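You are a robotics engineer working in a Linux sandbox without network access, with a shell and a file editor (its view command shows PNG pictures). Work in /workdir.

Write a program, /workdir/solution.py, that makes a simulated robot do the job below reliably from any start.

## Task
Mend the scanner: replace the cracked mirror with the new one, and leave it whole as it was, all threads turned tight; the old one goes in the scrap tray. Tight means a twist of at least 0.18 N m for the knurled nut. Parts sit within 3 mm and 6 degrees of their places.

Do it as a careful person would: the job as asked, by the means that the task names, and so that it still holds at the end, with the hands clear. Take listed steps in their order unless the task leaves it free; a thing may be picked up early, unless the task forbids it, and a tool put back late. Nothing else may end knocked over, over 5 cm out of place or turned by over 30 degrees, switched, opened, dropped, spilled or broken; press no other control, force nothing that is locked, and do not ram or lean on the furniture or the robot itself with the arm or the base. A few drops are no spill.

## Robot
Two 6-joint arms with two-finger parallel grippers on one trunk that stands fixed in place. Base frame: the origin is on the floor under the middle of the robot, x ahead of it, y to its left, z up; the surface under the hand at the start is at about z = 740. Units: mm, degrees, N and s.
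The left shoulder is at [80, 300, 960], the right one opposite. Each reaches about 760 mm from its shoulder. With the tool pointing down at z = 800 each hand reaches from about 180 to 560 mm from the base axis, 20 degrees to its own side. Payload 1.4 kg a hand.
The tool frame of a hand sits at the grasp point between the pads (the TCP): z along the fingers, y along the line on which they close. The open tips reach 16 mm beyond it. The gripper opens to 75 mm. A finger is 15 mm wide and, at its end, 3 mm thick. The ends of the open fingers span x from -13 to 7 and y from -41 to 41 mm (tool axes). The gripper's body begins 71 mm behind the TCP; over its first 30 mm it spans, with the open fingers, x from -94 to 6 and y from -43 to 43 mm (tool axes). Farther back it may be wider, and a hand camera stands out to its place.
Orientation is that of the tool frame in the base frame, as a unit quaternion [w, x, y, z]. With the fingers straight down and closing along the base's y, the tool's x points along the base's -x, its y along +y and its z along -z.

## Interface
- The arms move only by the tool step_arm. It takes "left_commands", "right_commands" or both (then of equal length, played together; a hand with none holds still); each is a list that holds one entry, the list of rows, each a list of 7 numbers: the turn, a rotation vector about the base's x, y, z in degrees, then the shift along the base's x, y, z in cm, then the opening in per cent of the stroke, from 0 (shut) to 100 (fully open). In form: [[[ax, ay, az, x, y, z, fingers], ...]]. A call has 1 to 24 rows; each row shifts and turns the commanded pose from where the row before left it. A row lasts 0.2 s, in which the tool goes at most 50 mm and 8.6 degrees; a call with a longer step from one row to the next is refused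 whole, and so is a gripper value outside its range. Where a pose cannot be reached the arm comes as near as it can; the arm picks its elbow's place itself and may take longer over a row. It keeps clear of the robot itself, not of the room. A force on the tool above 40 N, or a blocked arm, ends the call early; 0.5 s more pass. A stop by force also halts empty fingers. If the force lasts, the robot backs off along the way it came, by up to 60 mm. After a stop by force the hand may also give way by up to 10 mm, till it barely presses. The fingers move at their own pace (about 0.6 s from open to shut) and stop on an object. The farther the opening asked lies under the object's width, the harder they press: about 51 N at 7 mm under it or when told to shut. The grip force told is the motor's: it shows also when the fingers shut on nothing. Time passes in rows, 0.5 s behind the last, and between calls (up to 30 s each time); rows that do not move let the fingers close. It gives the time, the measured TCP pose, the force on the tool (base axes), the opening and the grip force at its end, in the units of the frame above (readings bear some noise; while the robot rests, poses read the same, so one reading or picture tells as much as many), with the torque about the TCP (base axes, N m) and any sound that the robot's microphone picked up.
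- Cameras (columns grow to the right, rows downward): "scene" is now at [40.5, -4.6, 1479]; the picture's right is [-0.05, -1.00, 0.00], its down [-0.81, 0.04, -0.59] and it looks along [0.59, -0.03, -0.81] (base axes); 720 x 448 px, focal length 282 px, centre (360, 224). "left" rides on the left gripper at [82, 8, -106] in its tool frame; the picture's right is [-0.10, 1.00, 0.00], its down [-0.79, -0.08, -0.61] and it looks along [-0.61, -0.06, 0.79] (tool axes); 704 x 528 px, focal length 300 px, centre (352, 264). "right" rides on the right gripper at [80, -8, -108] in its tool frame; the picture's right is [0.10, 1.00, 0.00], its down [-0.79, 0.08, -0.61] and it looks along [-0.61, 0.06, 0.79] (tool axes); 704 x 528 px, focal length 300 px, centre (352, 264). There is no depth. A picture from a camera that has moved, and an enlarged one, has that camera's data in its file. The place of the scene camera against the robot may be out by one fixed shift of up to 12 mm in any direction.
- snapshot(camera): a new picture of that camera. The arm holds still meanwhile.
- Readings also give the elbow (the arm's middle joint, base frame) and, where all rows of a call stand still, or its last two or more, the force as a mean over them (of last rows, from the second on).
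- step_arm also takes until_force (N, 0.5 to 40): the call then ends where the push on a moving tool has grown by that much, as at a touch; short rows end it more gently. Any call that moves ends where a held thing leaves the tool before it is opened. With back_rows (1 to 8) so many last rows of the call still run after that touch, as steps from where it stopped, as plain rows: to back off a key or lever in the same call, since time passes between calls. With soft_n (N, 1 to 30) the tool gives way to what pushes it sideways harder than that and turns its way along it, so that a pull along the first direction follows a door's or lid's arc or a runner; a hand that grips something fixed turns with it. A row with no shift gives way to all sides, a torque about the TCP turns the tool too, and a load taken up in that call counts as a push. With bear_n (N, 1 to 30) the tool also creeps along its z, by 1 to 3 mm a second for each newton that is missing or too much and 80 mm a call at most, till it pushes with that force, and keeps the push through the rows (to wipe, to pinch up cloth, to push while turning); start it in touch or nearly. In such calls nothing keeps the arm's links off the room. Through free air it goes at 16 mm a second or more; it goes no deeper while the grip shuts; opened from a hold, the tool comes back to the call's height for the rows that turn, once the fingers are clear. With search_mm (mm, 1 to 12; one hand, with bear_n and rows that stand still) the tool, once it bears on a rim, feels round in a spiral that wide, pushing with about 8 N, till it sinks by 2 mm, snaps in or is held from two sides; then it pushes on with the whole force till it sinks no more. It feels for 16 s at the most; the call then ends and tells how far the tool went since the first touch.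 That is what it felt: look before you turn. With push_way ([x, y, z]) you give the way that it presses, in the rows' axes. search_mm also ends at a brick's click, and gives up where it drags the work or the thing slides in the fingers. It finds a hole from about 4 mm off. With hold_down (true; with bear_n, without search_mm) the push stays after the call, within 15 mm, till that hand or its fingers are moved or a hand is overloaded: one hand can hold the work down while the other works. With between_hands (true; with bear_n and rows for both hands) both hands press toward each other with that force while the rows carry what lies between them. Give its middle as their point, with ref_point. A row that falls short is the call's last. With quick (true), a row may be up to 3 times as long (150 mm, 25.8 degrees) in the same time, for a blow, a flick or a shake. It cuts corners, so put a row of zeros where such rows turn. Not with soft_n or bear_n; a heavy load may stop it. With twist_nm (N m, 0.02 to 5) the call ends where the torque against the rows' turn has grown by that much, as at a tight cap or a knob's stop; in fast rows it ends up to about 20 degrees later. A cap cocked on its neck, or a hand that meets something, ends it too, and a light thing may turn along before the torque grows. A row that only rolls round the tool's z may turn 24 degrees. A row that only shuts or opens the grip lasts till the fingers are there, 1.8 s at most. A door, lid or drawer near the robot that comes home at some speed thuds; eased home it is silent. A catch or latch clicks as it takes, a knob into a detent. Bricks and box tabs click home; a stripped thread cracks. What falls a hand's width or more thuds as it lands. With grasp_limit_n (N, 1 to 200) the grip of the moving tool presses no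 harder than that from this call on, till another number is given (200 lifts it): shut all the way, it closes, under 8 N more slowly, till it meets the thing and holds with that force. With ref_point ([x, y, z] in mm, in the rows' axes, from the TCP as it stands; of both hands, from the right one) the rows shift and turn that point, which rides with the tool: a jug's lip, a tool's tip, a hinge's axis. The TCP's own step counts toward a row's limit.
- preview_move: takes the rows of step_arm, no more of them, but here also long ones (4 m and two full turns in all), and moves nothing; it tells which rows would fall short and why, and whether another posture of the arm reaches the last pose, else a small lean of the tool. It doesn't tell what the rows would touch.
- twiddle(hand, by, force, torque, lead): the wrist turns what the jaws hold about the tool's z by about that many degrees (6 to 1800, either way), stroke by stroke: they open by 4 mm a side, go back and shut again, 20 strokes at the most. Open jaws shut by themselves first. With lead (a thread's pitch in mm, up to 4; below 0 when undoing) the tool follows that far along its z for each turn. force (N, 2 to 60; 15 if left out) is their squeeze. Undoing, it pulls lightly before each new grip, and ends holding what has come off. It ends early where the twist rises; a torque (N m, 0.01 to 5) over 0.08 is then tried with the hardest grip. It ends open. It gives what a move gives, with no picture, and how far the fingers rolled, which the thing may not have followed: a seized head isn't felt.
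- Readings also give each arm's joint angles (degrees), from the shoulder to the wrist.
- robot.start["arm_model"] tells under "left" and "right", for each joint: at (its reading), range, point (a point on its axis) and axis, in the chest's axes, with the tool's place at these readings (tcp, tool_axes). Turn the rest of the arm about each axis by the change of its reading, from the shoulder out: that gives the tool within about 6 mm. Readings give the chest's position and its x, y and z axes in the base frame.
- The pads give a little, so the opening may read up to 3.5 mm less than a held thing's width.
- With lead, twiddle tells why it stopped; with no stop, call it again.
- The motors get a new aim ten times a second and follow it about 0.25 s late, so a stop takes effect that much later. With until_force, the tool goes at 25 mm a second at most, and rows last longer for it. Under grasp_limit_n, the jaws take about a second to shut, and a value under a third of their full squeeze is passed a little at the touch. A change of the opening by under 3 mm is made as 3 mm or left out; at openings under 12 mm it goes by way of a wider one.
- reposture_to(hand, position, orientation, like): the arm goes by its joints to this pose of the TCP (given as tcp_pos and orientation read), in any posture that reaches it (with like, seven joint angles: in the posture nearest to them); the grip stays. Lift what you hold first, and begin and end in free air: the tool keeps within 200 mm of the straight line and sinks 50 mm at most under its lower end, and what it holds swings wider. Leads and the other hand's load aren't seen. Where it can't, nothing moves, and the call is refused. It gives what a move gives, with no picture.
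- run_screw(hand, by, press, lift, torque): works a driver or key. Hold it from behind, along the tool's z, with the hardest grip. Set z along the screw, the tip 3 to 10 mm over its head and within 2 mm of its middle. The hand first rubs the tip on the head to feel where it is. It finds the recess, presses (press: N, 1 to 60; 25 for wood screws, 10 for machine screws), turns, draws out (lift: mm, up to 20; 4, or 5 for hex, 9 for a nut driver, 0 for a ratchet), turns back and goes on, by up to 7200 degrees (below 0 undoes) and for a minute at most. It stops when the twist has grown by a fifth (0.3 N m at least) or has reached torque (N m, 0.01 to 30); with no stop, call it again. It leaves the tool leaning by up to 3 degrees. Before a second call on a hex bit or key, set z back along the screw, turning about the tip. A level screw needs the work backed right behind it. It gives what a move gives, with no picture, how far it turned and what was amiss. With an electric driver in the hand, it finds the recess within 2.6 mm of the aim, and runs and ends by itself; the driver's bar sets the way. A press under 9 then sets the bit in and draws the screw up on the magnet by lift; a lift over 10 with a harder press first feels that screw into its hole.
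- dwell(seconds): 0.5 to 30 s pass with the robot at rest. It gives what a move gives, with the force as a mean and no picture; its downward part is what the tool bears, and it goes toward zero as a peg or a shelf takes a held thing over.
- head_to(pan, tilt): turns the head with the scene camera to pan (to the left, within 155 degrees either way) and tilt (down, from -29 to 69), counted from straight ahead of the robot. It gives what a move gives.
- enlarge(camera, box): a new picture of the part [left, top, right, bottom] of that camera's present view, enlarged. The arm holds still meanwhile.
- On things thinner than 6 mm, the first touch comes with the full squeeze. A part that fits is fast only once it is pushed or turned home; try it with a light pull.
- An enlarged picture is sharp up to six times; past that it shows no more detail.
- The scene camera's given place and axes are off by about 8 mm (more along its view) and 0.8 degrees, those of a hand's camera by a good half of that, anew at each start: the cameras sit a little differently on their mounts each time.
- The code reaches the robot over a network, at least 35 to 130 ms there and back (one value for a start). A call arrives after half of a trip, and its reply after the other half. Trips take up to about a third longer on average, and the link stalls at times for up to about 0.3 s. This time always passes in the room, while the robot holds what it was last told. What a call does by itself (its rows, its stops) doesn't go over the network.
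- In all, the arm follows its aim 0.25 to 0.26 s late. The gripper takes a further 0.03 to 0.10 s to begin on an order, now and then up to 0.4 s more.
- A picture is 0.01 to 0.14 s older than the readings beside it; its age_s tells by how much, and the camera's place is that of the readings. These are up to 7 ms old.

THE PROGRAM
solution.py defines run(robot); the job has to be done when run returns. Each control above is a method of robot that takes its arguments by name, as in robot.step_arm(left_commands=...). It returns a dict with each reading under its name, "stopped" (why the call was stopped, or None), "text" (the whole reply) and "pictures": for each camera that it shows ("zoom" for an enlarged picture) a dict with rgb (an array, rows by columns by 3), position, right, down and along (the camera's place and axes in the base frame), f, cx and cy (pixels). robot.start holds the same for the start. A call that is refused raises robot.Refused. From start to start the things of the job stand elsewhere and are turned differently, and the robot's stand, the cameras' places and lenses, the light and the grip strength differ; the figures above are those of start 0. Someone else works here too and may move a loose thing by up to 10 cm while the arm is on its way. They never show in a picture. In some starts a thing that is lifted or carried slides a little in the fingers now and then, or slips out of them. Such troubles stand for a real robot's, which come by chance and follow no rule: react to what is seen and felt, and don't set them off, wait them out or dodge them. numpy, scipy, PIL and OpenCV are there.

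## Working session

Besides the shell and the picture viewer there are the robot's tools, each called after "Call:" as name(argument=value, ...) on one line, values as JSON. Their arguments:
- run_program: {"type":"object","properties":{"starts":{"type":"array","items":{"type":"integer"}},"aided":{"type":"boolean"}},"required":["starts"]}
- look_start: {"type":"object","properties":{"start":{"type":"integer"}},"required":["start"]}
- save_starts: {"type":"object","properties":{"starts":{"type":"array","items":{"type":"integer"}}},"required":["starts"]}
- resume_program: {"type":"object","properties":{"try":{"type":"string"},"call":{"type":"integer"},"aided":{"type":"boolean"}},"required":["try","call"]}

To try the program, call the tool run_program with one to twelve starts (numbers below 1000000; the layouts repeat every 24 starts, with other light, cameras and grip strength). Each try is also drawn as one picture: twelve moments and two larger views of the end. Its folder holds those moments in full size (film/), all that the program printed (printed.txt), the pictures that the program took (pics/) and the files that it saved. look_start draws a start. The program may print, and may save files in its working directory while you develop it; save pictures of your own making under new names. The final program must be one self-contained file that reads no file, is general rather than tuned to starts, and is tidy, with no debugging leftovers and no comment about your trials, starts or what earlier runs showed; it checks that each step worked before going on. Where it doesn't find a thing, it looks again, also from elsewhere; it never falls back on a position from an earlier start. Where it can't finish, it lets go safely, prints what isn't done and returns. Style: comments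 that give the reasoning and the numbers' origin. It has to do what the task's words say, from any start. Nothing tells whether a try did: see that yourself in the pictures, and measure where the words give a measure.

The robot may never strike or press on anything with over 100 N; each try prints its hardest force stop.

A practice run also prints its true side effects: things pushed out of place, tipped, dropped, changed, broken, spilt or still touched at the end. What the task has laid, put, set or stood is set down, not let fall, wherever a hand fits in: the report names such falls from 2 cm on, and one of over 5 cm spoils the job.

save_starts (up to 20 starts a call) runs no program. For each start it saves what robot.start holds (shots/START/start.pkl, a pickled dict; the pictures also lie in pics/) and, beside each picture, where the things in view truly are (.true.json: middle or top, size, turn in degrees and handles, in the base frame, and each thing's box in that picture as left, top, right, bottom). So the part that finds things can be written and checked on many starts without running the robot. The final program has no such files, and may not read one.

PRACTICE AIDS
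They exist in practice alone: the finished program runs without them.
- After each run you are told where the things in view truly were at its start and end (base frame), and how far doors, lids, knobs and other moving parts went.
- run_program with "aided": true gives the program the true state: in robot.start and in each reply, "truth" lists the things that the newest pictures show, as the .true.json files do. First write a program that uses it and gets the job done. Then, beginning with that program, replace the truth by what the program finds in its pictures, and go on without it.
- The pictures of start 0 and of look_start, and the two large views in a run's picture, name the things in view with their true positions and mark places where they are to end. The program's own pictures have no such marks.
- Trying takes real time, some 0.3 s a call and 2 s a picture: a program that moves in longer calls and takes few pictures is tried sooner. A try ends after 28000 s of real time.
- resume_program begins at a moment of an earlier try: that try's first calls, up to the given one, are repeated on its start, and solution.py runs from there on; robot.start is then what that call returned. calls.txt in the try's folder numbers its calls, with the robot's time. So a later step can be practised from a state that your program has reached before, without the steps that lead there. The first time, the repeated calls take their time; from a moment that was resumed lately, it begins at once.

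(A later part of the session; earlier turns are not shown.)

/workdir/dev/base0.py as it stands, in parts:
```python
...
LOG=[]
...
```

```bash
cd /workdir; d=runs/004_start0; cut -c1-330 $d/printed.txt | head -24; cat > dev/mont.py <<'E'
import sys, numpy as np
from PIL import Image, ImageDraw
def mont(files,cols,scale=1.0,gain=1.5,out='/tmp/a.png'):
    ims=[Image.open(f).convert('RGB') if isinstance(f,str) else Image.fromarray(f) for f in files]
    W=int(max(i.size[0] for i in ims)*scale); H=int(max(i.size[1] for i in ims)*scale)
    rows=(len(ims)+cols-1)//cols
    o=Image.new('RGB',(cols*W,rows*H))
    for k,i in enumerate(ims):
        i=i.resize((int(i.size[0]*scale),int(i.size[1]*scale)),Image.LANCZOS)
        i=Image.fromarray((255*np.clip(np.array(i)/255.,0,1)**(1/gain)).astype('uint8'))
        if isinstance(files[k],str): ImageDraw.Draw(i).text((3,3),files[k].split('/')[-1],fill=(255,255,0))
        o.paste(i,((k%cols)*W,(k//cols)*H))
    o.save(out)
if __name__=='__main__':
    mont(sys.argv[3:],int(sys.argv[1]),float(sys.argv[2]))
E
python3 dev/mont.py 4 0.66 $(ls $d/pics/*zoom.png | head -12)
```

```text
 t 3.0 p [ 422.7 -307.8  957.8] p-cmd [-51.3 -18.8  -2.2] rot-cmd [0.34 0.11 0.46] q [-1.2 30.7  0.  70.5 78.8 89.6 -1.6] F [ 4.1 -0.4  1.8] T [ 0.04  0.03 -0.01] w 75.0 None []
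taken dict_keys(['stopped', 'text', 'taken', 'truth', 'pictures'])
2.00 times; it has an f, cx and cy of its own
 t 5.5 p [ 423.6 -307.1  903.6] p-cmd [-50.4 -18.1  -1.4] rot-cmd [ 0.46 -0.23  0.34] q [-1.1 31.4  0.  81.8 66.6 89.6 -1.5] F [-0.5  0.   0.8] T [0.01 0.05 0.01] w 75.0 None []
 t 7.9 p [ 454.4 -308.4  903. ] p-cmd [-49.6 -19.4  -2. ] rot-cmd [ 0.23 -0.46  0.34] q [-1.2 38.8  0.  70.1 70.7 89.6 -1.5] F [-5.1 -0.2 -0.5] T [-0.01 -0.01  0.01] w 75.0 None []
 t 11.4 p [ 432.1 -327.3  901.8] p-cmd [-51.9 -18.3  -3.2] rot-cmd [ 0.12  0.3  -0.33] q [  0.5  31.    0.   82.9  66.4  89.9 -44.3] F [ 3.5 -1.3  0.3] T [0.02 0.01 0.02] w 75.0 None []
 t 14.9 p [ 451.1 -336.9  901.9] p-cmd [-52.9 -17.9  -3.1] rot-cmd [ 0.08  0.08 -0.16] q [  1.   28.1   0.   87.2  64.8  89.9 -88.9] F [ 0.1  0.1 -0.7] T [ 0.   -0.01 -0.01] w 75.0 None []
 t 18.2 p [ 451.7 -368.4  935.9] p-cmd [-52.3 -19.4  -4.1] rot-cmd [-0.   -0.   -0.16] q [ -3.6  27.3   0.   80.6  72.1  90.  -93.3] F [-2.1 -0.3 -1.2] T [-0.06 -0.06 -0.04] w 75.0 None []
 t 24.5 p [ 432.3 -288.6  904.7] p-cmd [-51.7 -19.6  -0.3] rot-cmd [-0.   -0.    0.23] q [-2.8 30.8  0.  82.4 66.7 90.  42. ] F [0.6 0.8 1.6] T [0.03 0.01 0.01] w 75.0 None []
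 t 28.0 p [ 453.4 -277.6  902.9] p-cmd [-50.6 -18.6  -2.1] rot-cmd [-0.    0.16  0.4 ] q [-3.1 28.9  0.  85.8 65.5 90.  86.5] F [ 4.1 -1.2  0.3] T [-0.03 -0.01  0.06] w 75.0 None []
 t 32.9 p [ 394.2 -306.9  902.6] p-cmd [-49.8 -17.9  -2.4] rot-cmd [-0.05 -0.04 -0.36] q [ -1.2   7.3   0.  114.6  38.   89.8  -0.9] F [2.5 0.9 0. ] T [-0.04 -0.02 -0.04] w 75.0 None []
 t 35.4 p [ 366.3 -306.1  848.3] p-cmd [-52.7 -17.1  -1.7] rot-cmd [-0.07 -0.28 -0.25] q [ -1.2   6.5   0.  129.1  24.   89.8  -0.9] F [0.  0.2 0.3] T [-0.01  0.01 -0.04] w 75.0 None []
 t 38.1 p [ 367.5 -306.4  847.8] p-cmd [-51.5 -17.4  -2.2] rot-cmd [ 0.11 -0.34  0.11] q [ -1.1  23.5   0.  107.1  49.2  89.9  -1.2] F [-2.8 -0.6 -0.3] T [0.05 0.01 0.01] w 75.0 None []
 t 40.6 p [ 351.1 -307.9  797.2] p-cmd [-52.9 -18.9  -2.8] rot-cmd [ 0.11 -0.23  0.  ] q [ -1.4  26.6   0.  116.1  37.1  89.9  -1.3] F [0.5 0.6 1.9] T [-0.01  0.03 -0.02] w 75.0 None []
 t 44.9 p [ 383.1 -306.6  936.6] p-cmd [-60.9 -17.6  -3.4] rot-cmd [ 0.23 -4.94 -0.04] q [-1.  36.3  0.  71.  87.7 90.  -1.1] F [-3.9 -0.1 -0.6] T [ 0.   -0.04  0.05] w 75.0 None []
 t 48.2 p [ 341.7 -304.8  994.7] p-cmd [-58.3 -15.8  -5.3] rot-cmd [-0.11 -4.7   0.11] q [-0.9  7.4  0.  92.8 75.1 90.1 -0.9] F [2.9 0.1 0.9] T [-0.02  0.01 -0.01] w 75.0 None []
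 t 50.5 p [ 341.1 -304.9  994.1] p-cmd [-58.9 -15.9  -5.9] rot-cmd [-0.11 -4.7   0.11] q [-0.9  7.3  0.  92.9 75.1 90.1 -0.9] F [-0.5 -0.5 -1.2] T [ 0.03  0.02 -0.01] w 45.0 None []
 t 52.6 p [ 341.1 -305.   994.1] p-cmd [-58.9 -16.   -5.9] rot-cmd [-0.11 -4.7   0.11] q [-0.9  7.3  0.  92.9 75.1 90.1 -0.9] F [ 0.2 -0.5  0. ] T [-0.04  0.02 -0.02] w 22.9 None []
 t 55.2 p [ 341.1 -305.1  994.5] p-cmd [-58.9 -16.1  -5.5] rot-cmd [-0.11 -4.7  -0.  ] q [-0.9  7.3  0.  92.8 75.2 90.1 -0.9] F [0.6 0.5 0.5] T [-0.02  0.02  0.  ] w 0.0 None []
{'stopped': None, 'text': 'right hand would fall short: row 1 (row 1: joint 4 at its end (1 is at the shoulder); short by 75.0 mm and 0.0 degrees; no clear posture reaches the last pose from here; it does with the tool turned by [0.0, -15.0, 0.0] degrees about the base axes)', 'right hand would fall short': 'row 1 (row 1: joint 
```

View /tmp/a.png

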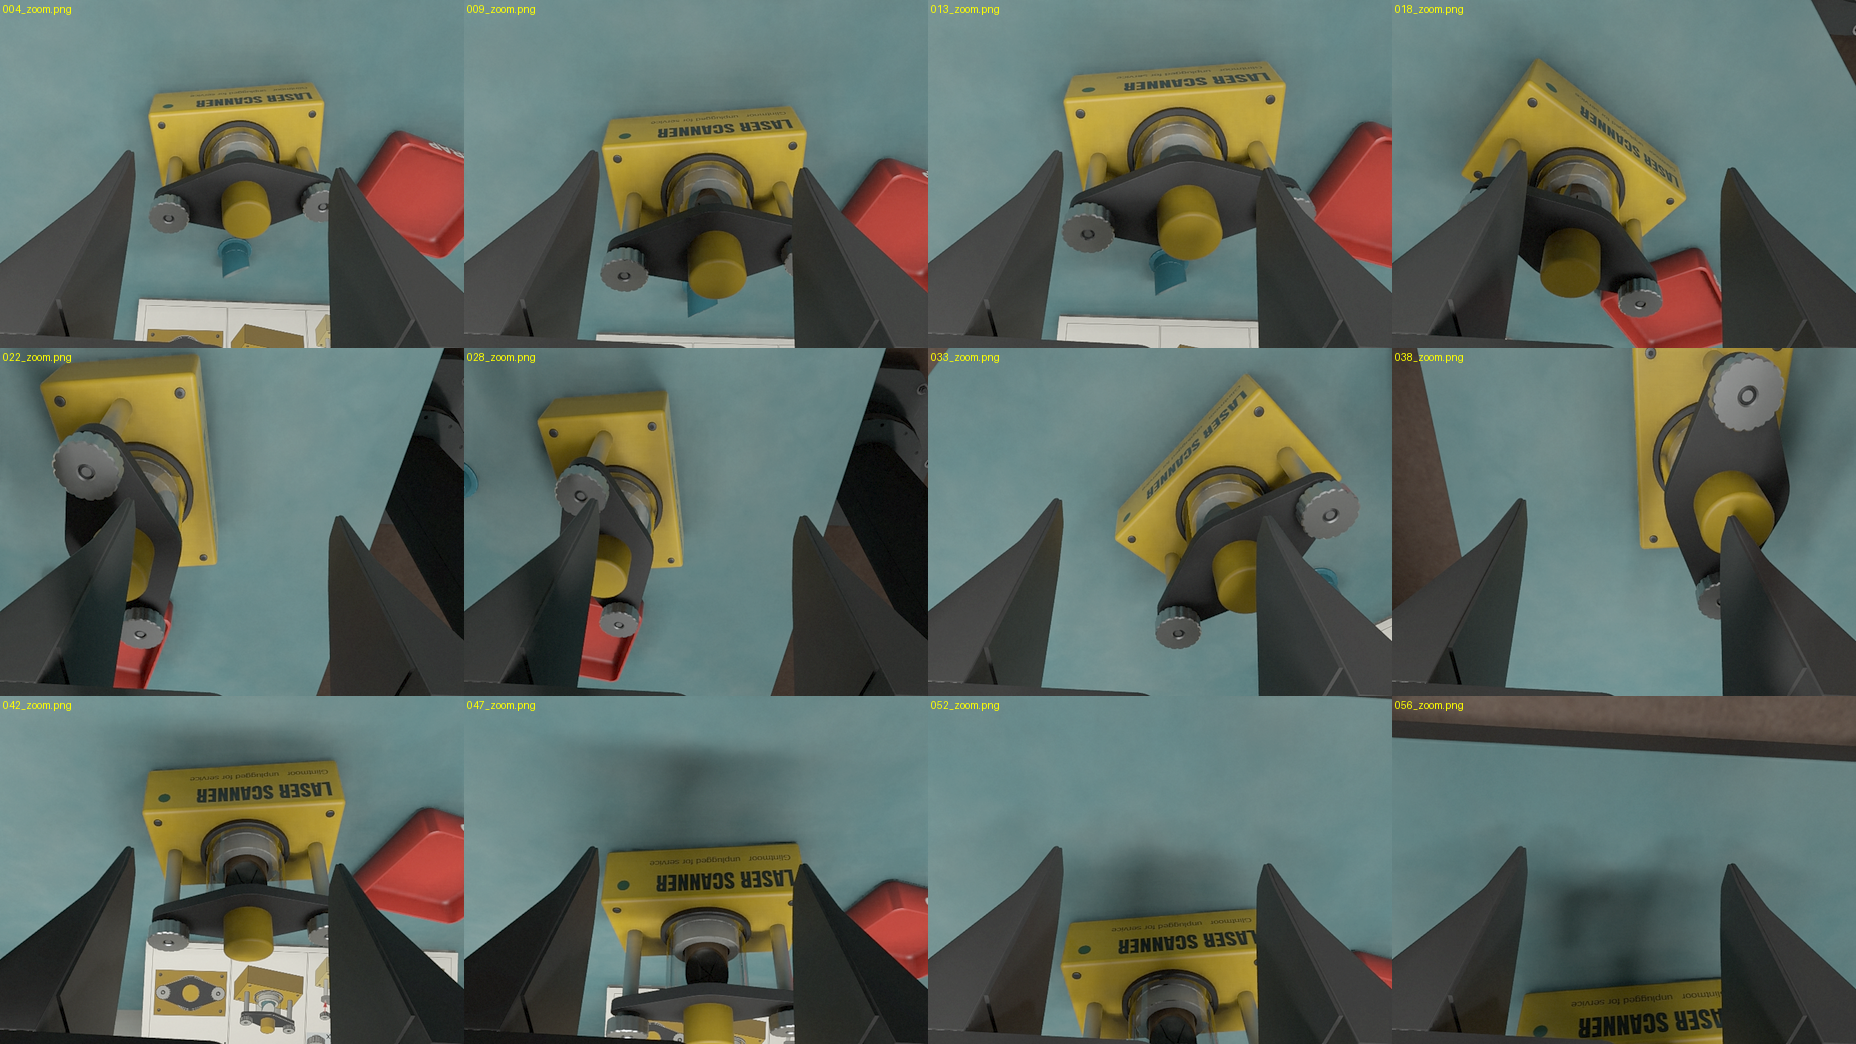

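```bash
cd /workdir; d=runs/004_start0; python3 dev/mont.py 2 1.0 $d/pics/065_zoom.png $d/pics/068_zoom.png $d/pics/072_zoom.png $d/pics/047_zoom.png; cat $d/pics/065_zoom.json $d/pics/061_right.json; python3 - <<'E'
import pickle
L=pickle.load(open('/workdir/runs/004_start0/log.pkl','rb'))
print(L[1]['o']['text'][-900:])
print([ (k,v) for k,v in L[1]['o'].items() if k in('stopped',) or 'short' in k])
for l in L[1:6]: print({k:(v if k!='rgb' else v.shape) for p in l['pics'].values() for k,v in p.items()})
E
```

```text
{"position": [253.3, -312.8, 1095.4], "right": [-0.098, 0.9951, -0.0105], "down": [0.7342, 0.0794, 0.6743], "along": [0.6719, 0.0583, -0.7384], "f": 600.0, "cx": 352.0, "cy": 228.0, "age_s": 0.031}{"position": [334.3, -315.1, 1061.2], "right": [-0.0956, 0.995, 0.0295], "down": [0.9194, 0.0769, 0.3859], "along": [0.3817, 0.064, -0.9221], "f": 300.0, "cx": 352.0, "cy": 264.0, "age_s": 0.031}eft_orientation: [0.0, 0.0, 1.0, -0.002]
left_wrist_force: [-0.8, 0.9, -0.5]
left_ft_torque: [0.01, 0.0, 0.0]
left_gripper_width: 75.0
left_grasp_force: 0.1
left_joint angles: [0.0, 4.3, 0.0, 96.6, 79.1, 89.8, -0.1]
left_elbow: [100.0, 300.0, 1223.0]
right_tcp_pos: [424.9, -307.7, 994.5]
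right_orientation: [0.003, -0.003, 1.0, 0.003]
right_wrist_force: [-5.4, -0.3, -2.1]
right_ft_torque: [0.01, -0.05, 0.01]
right_gripper_width: 75.0
right_grasp_force: 0.1
right_joint angles: [-1.2, 32.1, 0.0, 59.8, 87.7, 89.6, -1.6]
right_elbow: [219.9, -303.0, 1184.1]
right hand out of reach, approached as far as the arm can: row 4 (row 4: joint 4 at its end (1 is at the shoulder); short by 25.0 mm and 0.0 degrees)
right joints allow a turn about the tool's z of: [120.0, -120.0]
chest position: [0.1, 0.0, 960.2]
chest axes: [[1.0, 0.0, 0.0], [0.0, 1.0, 0.0], [0.0, 0.0, 1.0]]
head pan, tilt: [-3.0, 53.8]
[('stopped', None)]
{}
{}
{'position': array([ 342.8, -317.1, 1065.5]), 'right': array([-0.1039,  0.9946,  0.0062]), 'down': array([0.7875, 0.0785, 0.6114]), 'along': array([ 0.6075,  0.0685, -0.7913]), 'f': 300.0, 'cx': 352.0, 'cy': 264.0, 'age_s': 0.038, 'rgb': (528, 704, 3)}
{'position': array([ 342.8, -317.1, 1065.5]), 'right': array([-0.1039,  0.9946,  0.0062]), 'down': array([0.7875, 0.0785, 0.6114]), 'along': array([ 0.6075,  0.0685, -0.7913]), 'f': 600.0, 'cx': 352.0, 'cy': 328.0, 'age_s': 0.025, 'rgb': (528, 704, 3)}
{}
```

View /tmp/a.png

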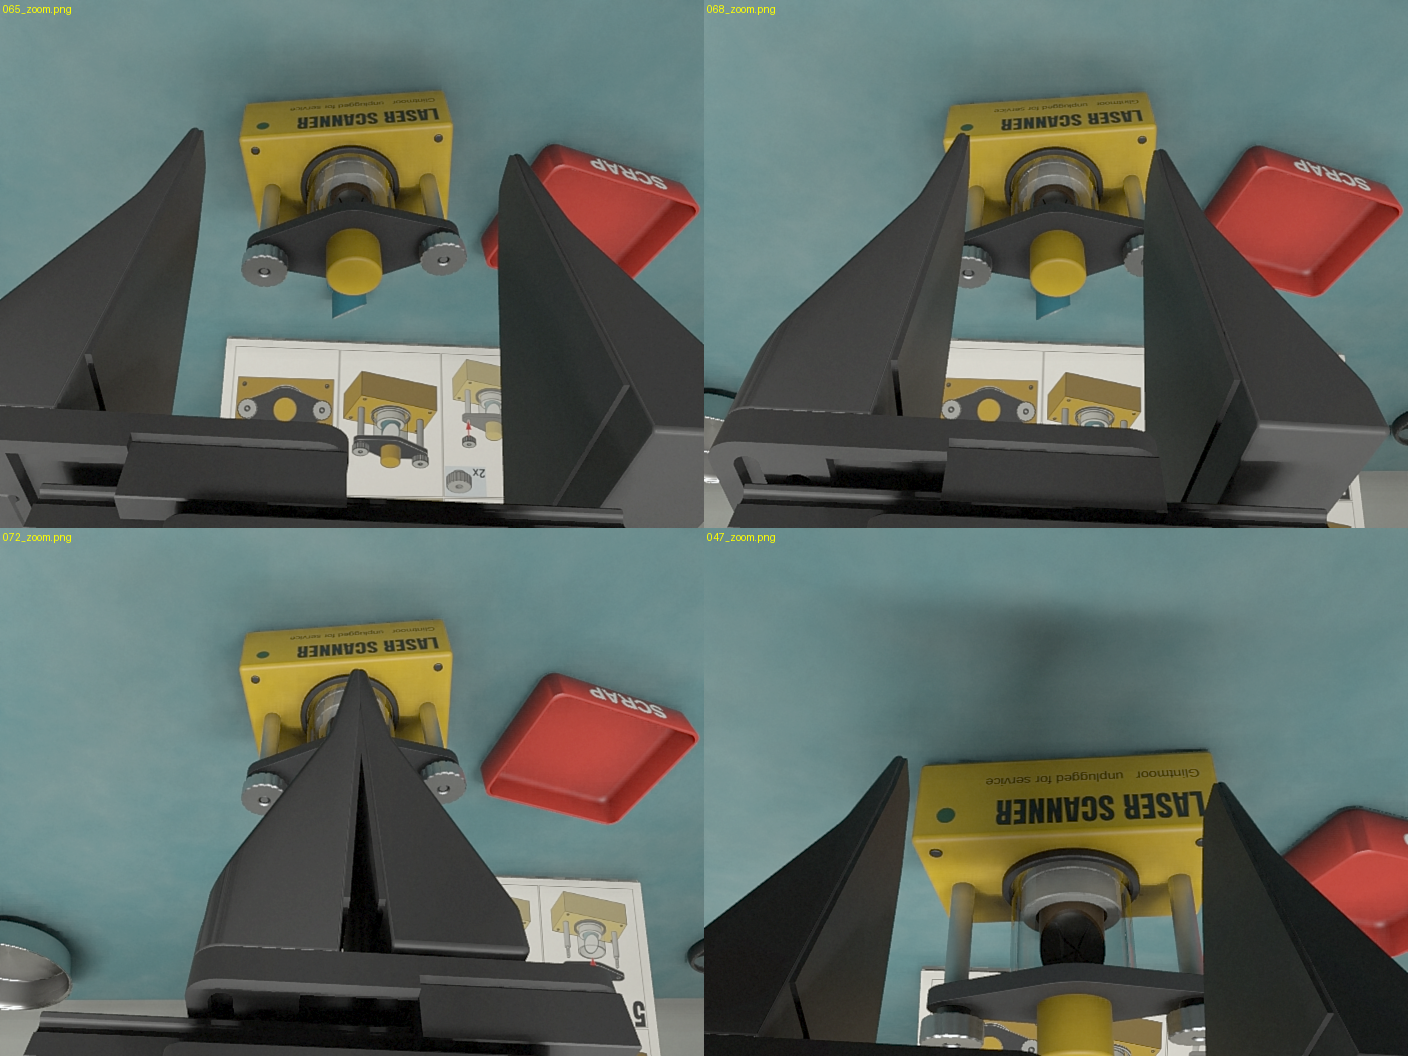

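```bash
cd /workdir
python3 - <<'E'
import numpy as np, cv2
from PIL import Image
a=Image.open('/workdir/runs/004_start0/pics/038_zoom.png').crop((300,0,660,440)).resize((900,1100),Image.BICUBIC)
b=Image.open('/workdir/runs/004_start0/pics/013_zoom.png').crop((190,80,600,420)).resize((1025,850),Image.BICUBIC)
o=Image.new('RGB',(1925,1100)); o.paste(a,(0,0)); o.paste(b,(900,0))
Image.fromarray((255*(np.array(o)/255.)**(1/1.3)).astype('uint8')).save('/tmp/a.png')
im=np.array(Image.open('/workdir/runs/004_start0/pics/013_zoom.png'))
print(im[200,230:260:3], im[60,60], im[400,50], im[280,380], im[340,380])
E
```

```text
[[176 140  33]
 [173 139  32]
 [171 137  30]
 [171 137  32]
 [170 137  31]
 [169 135  30]
 [168 134  30]
 [164 132  29]
 [165 134  31]
 [164 133  31]] [ 78 108 107] [40 40 39] [30 29 27] [97 76 11]
```

View /tmp/a.png

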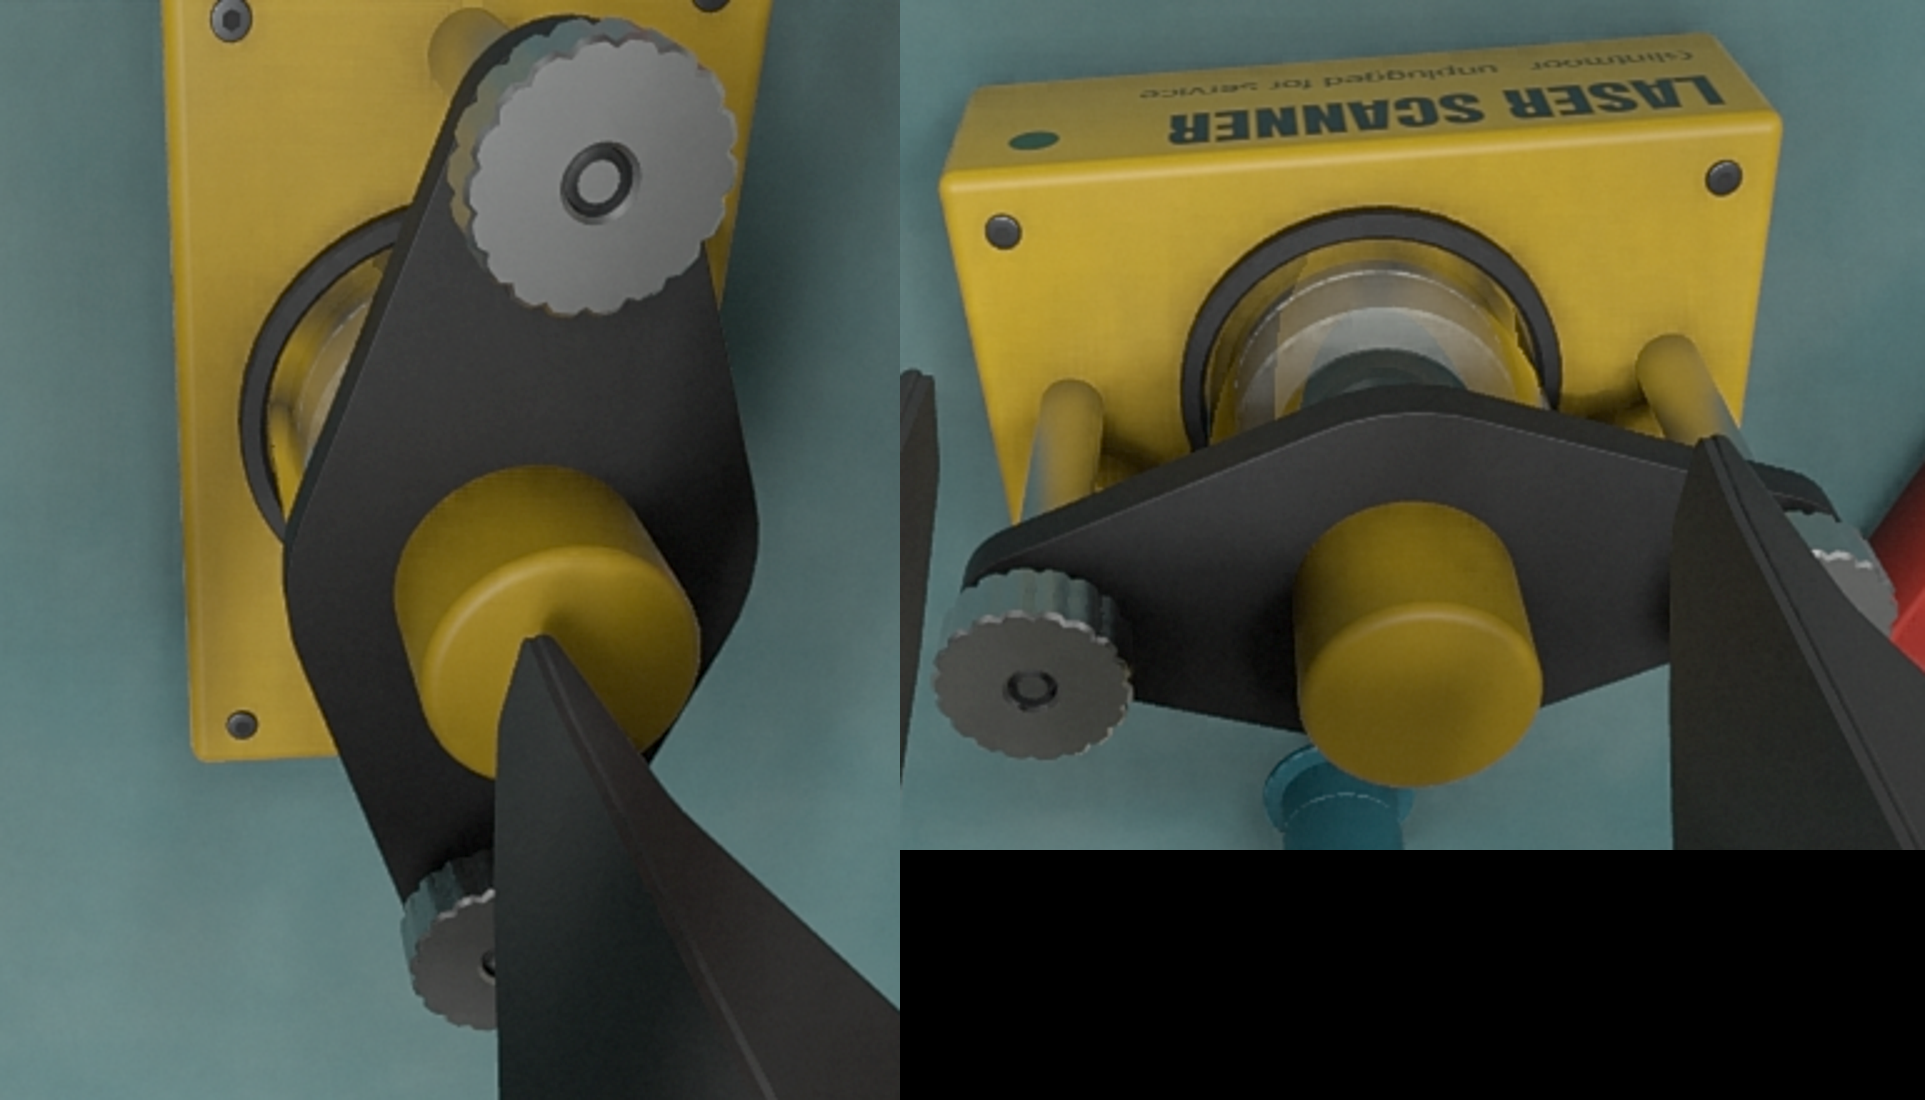

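```bash
cd /workdir; cat > dev/vis0.py <<'E'
import numpy as np, cv2
from scipy.spatial import ConvexHull
from scipy.spatial.transform import Rotation as Rot
np.set_printoptions(precision=2, suppress=True, linewidth=200)
def rv(R): return np.degrees(Rot.from_matrix(R[:3,:3]).as_rotvec())
def Rv(v): return Rot.from_rotvec(np.radians(v)).as_matrix()
def pose(p=(0,0,0),R=np.eye(3)):
    T=np.eye(4); T[:3,:3]=R; T[:3,3]=p; return T
def inv(T): return pose(-T[:3,:3].T@T[:3,3],T[:3,:3].T)
def app(T,X): return np.asarray(X,float)@T[:3,:3].T+T[:3,3]
def delta(v): return pose(v[:3],Rv(v[3:]))
def undelta(T): return np.r_[T[:3,3],rv(T)]
YELLOW,BLACK,TABLE,METAL,BLUE,RED=(170,135,30),(35,35,35),(78,108,107),None,(20,70,85),(160,35,30)
class Solid:
    def __init__(s,verts,colour,use=True,name=''):
        h=ConvexHull(verts); s.v=np.asarray(verts,float)[h.vertices]
        s.planes=np.unique(h.equations.round(5),axis=0); s.colour=colour; s.use=use; s.name=name
def circ(r,z,x=0,y=0,n=48):
    a=np.arange(n)*2*np.pi/n; r=r*(1+ (1-np.cos(np.pi/n))*0.66)
    return np.c_[x+r*np.cos(a),y+r*np.sin(a),np.zeros(n)+z]
def lathe(prof,x=0,y=0,n=48): return np.vstack([circ(r,z,x,y,n) for r,z in prof])
def rbox(hx,hy,z0,z1,r):
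    out=[]
    for sx in(-1,1):
        for sy in(-1,1):
            for zc,sz in((z0+r,-1),(z1-r,1)):
                for e in np.radians([0,22.5,45,67.5,90]):
                    for a in np.radians([0,22.5,45,67.5,90]):
                        out.append([sx*(hx-r+r*np.cos(e)*np.cos(a)),sy*(hy-r+r*np.cos(e)*np.sin(a)),zc+sz*r*np.sin(e)])
    return np.array(out)
class Pic:
    def __init__(s,d):
        s.rgb=np.asarray(d['rgb']); s.f=d['f']; s.c=np.array([d['cx'],d['cy']])-0.5
        u,_,vt=np.linalg.svd(np.c_[d['right'],d['down'],d['along']])
        s.T=pose(d['position'],u@vt); s.im=cv2.GaussianBlur(s.rgb.astype(np.float32),(0,0),0.9)
    def proj(s,X): return s.f*X[...,:2]/np.maximum(X[...,2:],1)+s.c
    def rays(s,uv): return np.c_[(uv-s.c)/s.f,np.ones(len(uv))]
def cast(scene,rays):
    best=np.full(len(rays),np.inf); who=np.full(len(rays),-1)
    for i,(so,T) in enumerate(scene):
        n=so.planes[:,:3]@T[:3,:3].T; d=so.planes[:,3]-n@T[:3,3]
        a=rays@n.T
        with np.errstate(divide='ignore',invalid='ignore'): t=-d/a
        t0=np.where(a<0,t,-np.inf).max(1); t1=np.where(a>0,t,np.inf).min(1)
        hit=(t0<t1)&(t0>0)&(t0<best); best[hit]=t0[hit]; who[hit]=i
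    return who
def outline(pic,so,T,gap):
    V=app(T,so.v); uv=pic.proj(V)
    h=cv2.convexHull(uv.astype(np.float32),returnPoints=False)[:,0]
    a,b=h,np.roll(h,-1); e=uv[b]-uv[a]; L=np.maximum(np.linalg.norm(e,axis=1),1e-9); cum=np.r_[0,np.cumsum(L)]
    s=np.linspace(0,cum[-1],int(np.clip(cum[-1]/gap,16,400)),endpoint=False)+0.01; k=np.searchsorted(cum,s)-1
    w=((s-cum[k])/L[k])[:,None]
    X=V[a[k]]*(1-w)+V[b[k]]*w; n=np.c_[e[k,1],-e[k,0]]/L[k,None]
    return X,n
def measure(pic,scene,active,reach,gap=6,bg=TABLE):
    """edge points of the active solids. scene: list of (solid, pose in camera frame)"""
    Xs,ns,ids=[],[],[]
    for i in active:
        if not scene[i][0].use: continue
        X,n=outline(pic,*scene[i],gap); Xs.append(X); ns.append(n); ids.append(np.full(len(X),i))
    X,n,ids=np.vstack(Xs),np.vstack(ns),np.concatenate(ids); uv=pic.proj(X); H,W=pic.im.shape[:2]
    ok=(uv>3).all(1)&(uv<[W-4,H-4]).all(1); X,n,ids,uv=X[ok],n[ok],ids[ok],uv[ok]
    inn=cast(scene,pic.rays(uv-1.5*n)); out=cast(scene,pic.rays(uv+1.5*n))
    cols=np.array([so.colour if so.colour is not None else (np.nan,)*3 for so,_ in scene]+[bg if bg is not None else (np.nan,)*3],float)
    use=np.array([so.use is not None for so,_ in scene]+[True])
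    d=cols[ids]-cols[out]; nd=np.linalg.norm(d,axis=1)
    ok=(inn==ids)&(out!=ids)&~(nd<15)&use[out]; X,n,ids,uv,d,nd=X[ok],n[ok],ids[ok],uv[ok],d[ok],nd[ok]
    if not len(X): return X,n,ids,uv,np.zeros(0),np.zeros(0)
    s=np.arange(-reach-2,reach+2.01,0.5); prof=0
    for side in(-1.5,0,1.5):
        P=(uv[:,None]+n[:,None]*s[None,:,None]+side*n[:,None,::-1]*[1,-1]).astype(np.float32)
        prof=prof+cv2.remap(pic.im,P[...,0],P[...,1],cv2.INTER_LINEAR,borderMode=cv2.BORDER_REPLICATE)/3
    g=(prof[:,:-2]-prof[:,2:]); s=s[1:-1]; mag=np.linalg.norm(g,axis=2)
    al=np.einsum('ijk,ik->ij',g,np.nan_to_num(d/nd[:,None]))
    sc=np.where(np.isnan(nd)[:,None],mag,np.maximum(al,0))
    peak=(sc[:,1:-1]>=sc[:,:-2])&(sc[:,1:-1]>sc[:,2:])
    k=np.argmax(np.sqrt(sc[:,1:-1])*peak*np.exp(-0.5*(s[1:-1]/(reach*1.0))**2),1)+1; r=np.arange(len(k))
    a,b,c=sc[r,k-1],sc[r,k],sc[r,k+1]
    off=s[k]+0.25*np.clip((a-c)/np.minimum(a-2*b+c,-1e-6),-1,1)
    return X,n,ids,uv,off,b*peak[r,k-1]
def fit(pic,model,T,others=(),sig=(20,20,20,8,8,8),reaches=(16,10,6,4,3,3),bg=TABLE,T0=None):
    """model: solids; T: pose in camera frame"""
    T0=T if T0 is None else T0; P=np.diag(1/np.square(np.array(sig,float)))
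    for reach in reaches:
        scene=[(so,T) for so in model]+list(others)
        X,n,ids,uv,off,st=measure(pic,scene,range(len(model)),reach,bg=bg)
        if len(X)<8: return T,dict(n=0,share=0,rms=9,cov=np.eye(6)*99)
        gX=np.c_[n,-(n*X[:,:2]).sum(1)/X[:,2]]*(pic.f/X[:,2:]); gm=gX@T[:3,:3]; Xm=app(inv(T),X)
        J=np.c_[gm,np.radians(np.cross(Xm,gm))]; e0=undelta(inv(T0)@T); x=np.zeros(6); w0=np.clip(st/6,0,1)
        for c in np.geomspace(reach*1.2,max(reach*0.45,1.5),6):
            w=w0*np.clip(1-((off-J@x)/c)**2,0,1)**2
            Hs=(J.T*w)@J/2.0; x=np.linalg.solve(Hs+P,(J.T*w)@off/2.0-P@e0)
        T=T@delta(x); res=off-J@x
    good=(abs(res)<1.5)&(st>3)
    return T,dict(n=int(good.sum()),share=good.mean(),rms=np.sqrt((w*res**2).sum()/max(w.sum(),1e-6)),cov=np.linalg.inv(Hs+P),uv=uv,pts=uv+n*off[:,None],ids=ids,good=good,res=res,st=st)
def draw(pic,info,k=1,gain=1.4):
    im=(255*(pic.rgb/255.)**(1/gain)).astype('uint8'); im=cv2.resize(im,None,fx=k,fy=k,interpolation=cv2.INTER_CUBIC)
    for inf in (info if isinstance(info,list) else [info]):
        if 'uv' not in inf: continue
        for u,g in zip(inf['uv'],inf['good']): cv2.circle(im,tuple(np.round(((u+.5)*k-.5)*16).astype(int)),16,(0,255,0) if g else (255,0,0),-1,cv2.LINE_AA,4)
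    return im
def sdist(pic,verts,T,pts):
    uv=pic.proj(app(T,verts)); h=cv2.convexHull(uv.astype(np.float32),returnPoints=False)[:,0]
    a=uv[h]; e=np.roll(a,-1,0)-a; L=np.linalg.norm(e,axis=1); ok=L>1e-3; a,e,L=a[ok],e[ok],L[ok]; n=np.c_[e[:,1],-e[:,0]]/L[:,None]
    return (pts@n.T-(a*n).sum(1)).max(1)
E
cat > dev/g1.py <<'E'
import sys; sys.path.insert(0,'/workdir/dev')
from vis0 import *; from mont import mont
import pickle
from scipy.optimize import least_squares
G=dict(r=2.,sx=58.5,sy=33.5,sr=3.2,sz=0.6,ro=33.,rz=3.,pr=30.,pe=11.5,pz0=52.,pz1=58.,kr=14.,kz=84.,kb=2.,nr=13.4,nz0=64.,nz1=75.,hx=67.5,hy=42.5,zb=-46.)
def verts(g):
    V=[rbox(g['hx'],g['hy'],g['zb'],0,g['r'])]
    for sx in(-1,1):
        for sy in(-1,1): V.append(lathe([(g['sr'],-0.2),(g['sr'],g['sz'])],sx*g['sx'],sy*g['sy'],24))
    V.append(lathe([(g['ro'],-0.2),(g['ro'],g['rz'])]))
    V.append(np.vstack([lathe([(r,g['pz0']),(r,g['pz1'])],x) for x,r in((0,g['pr']),(52,g['pe']),(-52,g['pe']))]))
    V.append(lathe([(g['kr'],g['pz1']-.2),(g['kr'],g['kz']-g['kb']),(g['kr']-.3*g['kb'],g['kz']-.3*g['kb']),(g['kr']-g['kb'],g['kz'])]))
    for x in(-52,52): V.append(lathe([(g['nr'],g['nz0']),(g['nr'],g['nz1'])],x))
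    for x in(-52,52): V.append(lathe([(5,-.1),(5,52)],x))
    V.append(lathe([(28,3.1),(28,52)]))
    return V
COL=[YELLOW]+[BLACK]*6+[YELLOW]+[None]*5
def model(g): return [Solid(v,c,use=(True if i<10 else None)) for i,(v,c) in enumerate(zip(verts(g),COL))]
def fingers(w):
    out=[]
    for s in(-1,1):
        out.append(Solid([[x,s*(w/2+y),z] for x,y,z in[(10,-2,19),(10,6,19),(-10,-2,19),(-10,6,19),(10,-2,0),(10,10,0),(-40,-2,-30),(-85,-2,-70),(10,-2,-70),(10,35,-70),(-85,35,-70)]],BLACK,use=None))
    out.append(Solid([[x,y,z] for x in(-94,12) for y in(-60,60) for z in(-66,-100)],BLACK,use=None))
    return out
def coarse(pic,mod,T,others):
    im=pic.im; yel=((im[...,0]>1.6*im[...,2])&(im[...,1]>0.55*im[...,0])&(im[...,0]>30)).astype(np.float32)[::4,::4]
    H,W=yel.shape; uv=np.stack(np.meshgrid(np.arange(W)*4.,np.arange(H)*4.),-1).reshape(-1,2)
    who=cast([(s,T) for s in mod],pic.rays(uv)).reshape(H,W); t=((who==0)|(who==7)).astype(np.float32)
    m=25; r=cv2.matchTemplate(cv2.copyMakeBorder(yel-0.3,m,m,m,m,cv2.BORDER_CONSTANT),t,cv2.TM_CCORR); j,i=np.unravel_index(r.argmax(),r.shape)
    sh=np.array([i-m,j-m])*4/pic.f
    return pose(np.r_[sh*T[2,3],0])@T
if __name__=='__main__':
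    L=pickle.load(open(sys.argv[1],'rb')); tr=[t for t in L[0]['o']['truth'] if t['name']=='scanner body'][0]
    B=pose([*tr['centre'][:2],786],Rv([0,0,tr['yaw']]))
    views=[]
    for l in L:
        if l['name']=='zoom' and l['w']>70:
            pic=Pic(l['pics']['zoom']); tool=pose(l['p'],l['R'])
            views.append(dict(pic=pic,tool=tool,T=inv(pic.T)@B,oth=[(s,inv(pic.T)@tool) for s in fingers(l['w'])],q=l['q']))
    views=[v for i,v in enumerate(views) if i not in(11,)]
    mod=model(G)
    for v in views: v['T']=coarse(v['pic'],mod,v['T'],v['oth'])
    keys=[k for k in G if k not in('hx',)]
    for it in range(4):
        mod=model(G)
        for v in views: v['T'],v['i']=fit(v['pic'],mod,v['T'],v['oth'],reaches=(20,16,12,8,6,6) if it==0 else (6,5,4,4))
        def res(x):
            g=dict(G); g.update(zip(keys,x)); V=verts(g); out=[(x[:len(keys)]-x0[:len(keys)])*0.3]
            for k,v in enumerate(views):
                T=v['T']@delta(x[len(keys)+6*k:][:6]); i=v['i']
                for j in np.unique(i['ids']): out.append(sdist(v['pic'],V[j],T,i['pts'][(i['ids']==j)&(i['st']>4)]))
            return np.concatenate(out)
        x0=np.r_[[G[k] for k in keys],np.zeros(6*len(views))]
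        r=least_squares(res,x0,loss='cauchy',f_scale=0.6,max_nfev=6,diff_step=None,x_scale=1.0,jac='2-point')
        G.update(zip(keys,r.x))
        for k,v in enumerate(views): v['T']=v['T']@delta(r.x[len(keys)+6*k:][:6])
        print({k:round(float(x),2) for k,x in G.items()},np.median(abs(r.fun)))
    mod=model(G)
    for v in views:
        v['T'],v['i']=fit(v['pic'],mod,v['T'],v['oth'],reaches=(4,3,3))
        tool=B@inv(v['T'])@inv(v['pic'].T)@v['tool']
        print(v['i']['n'],round(v['i']['share'],2),round(v['i']['rms'],2),'dp',tool[:3,3]-v['tool'][:3,3],'dr',rv(tool[:3,:3]@v['tool'][:3,:3].T),'q',v['q'],np.sqrt(np.diag(v['i']['cov'])))
    mont([draw(v['pic'],v['i']) for v in views[:9]],3,0.85,1)
E
time python3 dev/g1.py runs/004_start0/log.pkl
```

```text
{'r': 2.73, 'sx': 58.73, 'sy': 33.34, 'sr': 3.4, 'sz': -0.47, 'ro': 33.05, 'rz': 3.15, 'pr': 30.17, 'pe': 12.2, 'pz0': 52.79, 'pz1': 59.18, 'kr': 15.5, 'kz': 84.16, 'kb': 1.76, 'nr': 13.37, 'nz0': 65.57, 'nz1': 74.51, 'hx': 67.5, 'hy': 42.61, 'zb': -45.61} 0.29343686559002435
{'r': 3.28, 'sx': 58.73, 'sy': 33.34, 'sr': 3.4, 'sz': -0.47, 'ro': 32.73, 'rz': 4.89, 'pr': 29.57, 'pe': 11.74, 'pz0': 51.87, 'pz1': 60.18, 'kr': 15.95, 'kz': 82.96, 'kb': 0.57, 'nr': 13.36, 'nz0': 65.5, 'nz1': 74.43, 'hx': 67.5, 'hy': 42.46, 'zb': -44.28} 0.1868318155738109
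{'r': 3.76, 'sx': 58.73, 'sy': 33.34, 'sr': 3.4, 'sz': -0.47, 'ro': 32.72, 'rz': 4.56, 'pr': 29.71, 'pe': 11.79, 'pz0': 51.73, 'pz1': 59.66, 'kr': 15.97, 'kz': 82.7, 'kb': 0.68, 'nr': 13.35, 'nz0': 65.12, 'nz1': 74.03, 'hx': 67.5, 'hy': 42.48, 'zb': -44.28} 0.15116594312419807
{'r': 3.78, 'sx': 58.73, 'sy': 33.34, 'sr': 3.4, 'sz': -0.47, 'ro': 32.72, 'rz': 4.46, 'pr': 29.71, 'pe': 11.79, 'pz0': 51.72, 'pz1': 59.64, 'kr': 15.97, 'kz': 82.74, 'kb': 0.75, 'nr': 13.36, 'nz0': 65.1, 'nz1': 74.01, 'hx': 67.5, 'hy': 42.47, 'zb': -44.31} 0.14850492307235186
245 0.97 0.21 dp [ 1.05 -0.69  5.17] dr [ 2.5  -0.34 -2.25] q [-1.2 30.7  0.  70.5 78.8 89.6 -1.6] [0.08 0.17 0.34 0.13 0.1  0.13]
252 0.95 0.23 dp [ 0.9  -0.57  5.54] dr [ 2.47 -0.42 -2.28] q [-1.1 31.4  0.  81.8 66.6 89.6 -1.5] [0.07 0.14 0.23 0.12 0.09 0.13]
268 0.95 0.21 dp [ 1.43 -0.72  5.68] dr [ 2.49 -0.44 -2.21] q [-1.2 38.8  0.  70.1 70.7 89.6 -1.5] [0.06 0.11 0.21 0.1  0.07 0.11]
246 0.97 0.24 dp [ 0.24 -0.12  3.99] dr [ 2.79  0.1  -2.35] q [  0.5  31.    0.   82.9  66.4  89.9 -44.3] [0.1  0.12 0.22 0.12 0.1  0.12]
280 0.97 0.25 dp [-0.62  1.59  2.99] dr [ 2.79  0.75 -2.17] q [  1.   28.1   0.   87.2  64.8  89.9 -88.9] [0.09 0.06 0.17 0.06 0.06 0.07]
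233 0.96 0.25 dp [-0.33  1.19  2.81] dr [ 2.97  0.52 -2.23] q [ -3.6  27.3   0.   80.6  72.1  90.  -93.3] [0.14 0.08 0.24 0.08 0.08 0.09]
285 0.97 0.27 dp [ 0.97 -0.42  6.82] dr [ 1.97 -0.41 -2.02] q [-2.8 30.8  0.  82.4 66.7 90.  42. ] [0.07 0.09 0.18 0.08 0.07 0.09]
285 0.95 0.34 dp [ 0.3  -2.59  6.4 ] dr [ 1.62  0.25 -2.32] q [-3.1 28.9  0.  85.8 65.5 90.  86.5] [0.15 0.06 0.21 0.05 0.11 0.08]
265 0.96 0.24 dp [-3.05 -0.05  3.79] dr [ 2.83 -0.49 -1.33] q [ -1.2   7.3   0.  114.6  38.   89.8  -0.9] [0.07 0.18 0.17 0.14 0.1  0.18]
211 0.92 0.26 dp [-2.5   0.51  4.36] dr [ 2.81 -0.46 -1.28] q [ -1.2   6.5   0.  129.1  24.   89.8  -0.9] [0.1  0.23 0.15 0.17 0.11 0.26]
123 0.95 0.19 dp [ 0.78 -0.12  5.01] dr [ 2.39 -0.63 -2.36] q [ -1.1  23.5   0.  107.1  49.2  89.9  -1.2] [0.12 0.36 0.38 0.25 0.29 0.29]
224 0.96 0.23 dp [ 3.74 -0.65  4.91] dr [ 1.95 -0.82 -2.88] q [-1.  36.3  0.  71.  87.7 90.  -1.1] [0.08 0.19 0.34 0.14 0.1  0.15]
216 0.99 0.19 dp [-0.75  0.1   4.58] dr [ 2.56 -0.51 -2.02] q [-0.9  7.4  0.  92.8 75.1 90.1 -0.9] [0.11 0.33 0.45 0.2  0.14 0.2 ]
real	0m21.109s
user	0m24.101s
sys	0m0.784s
```

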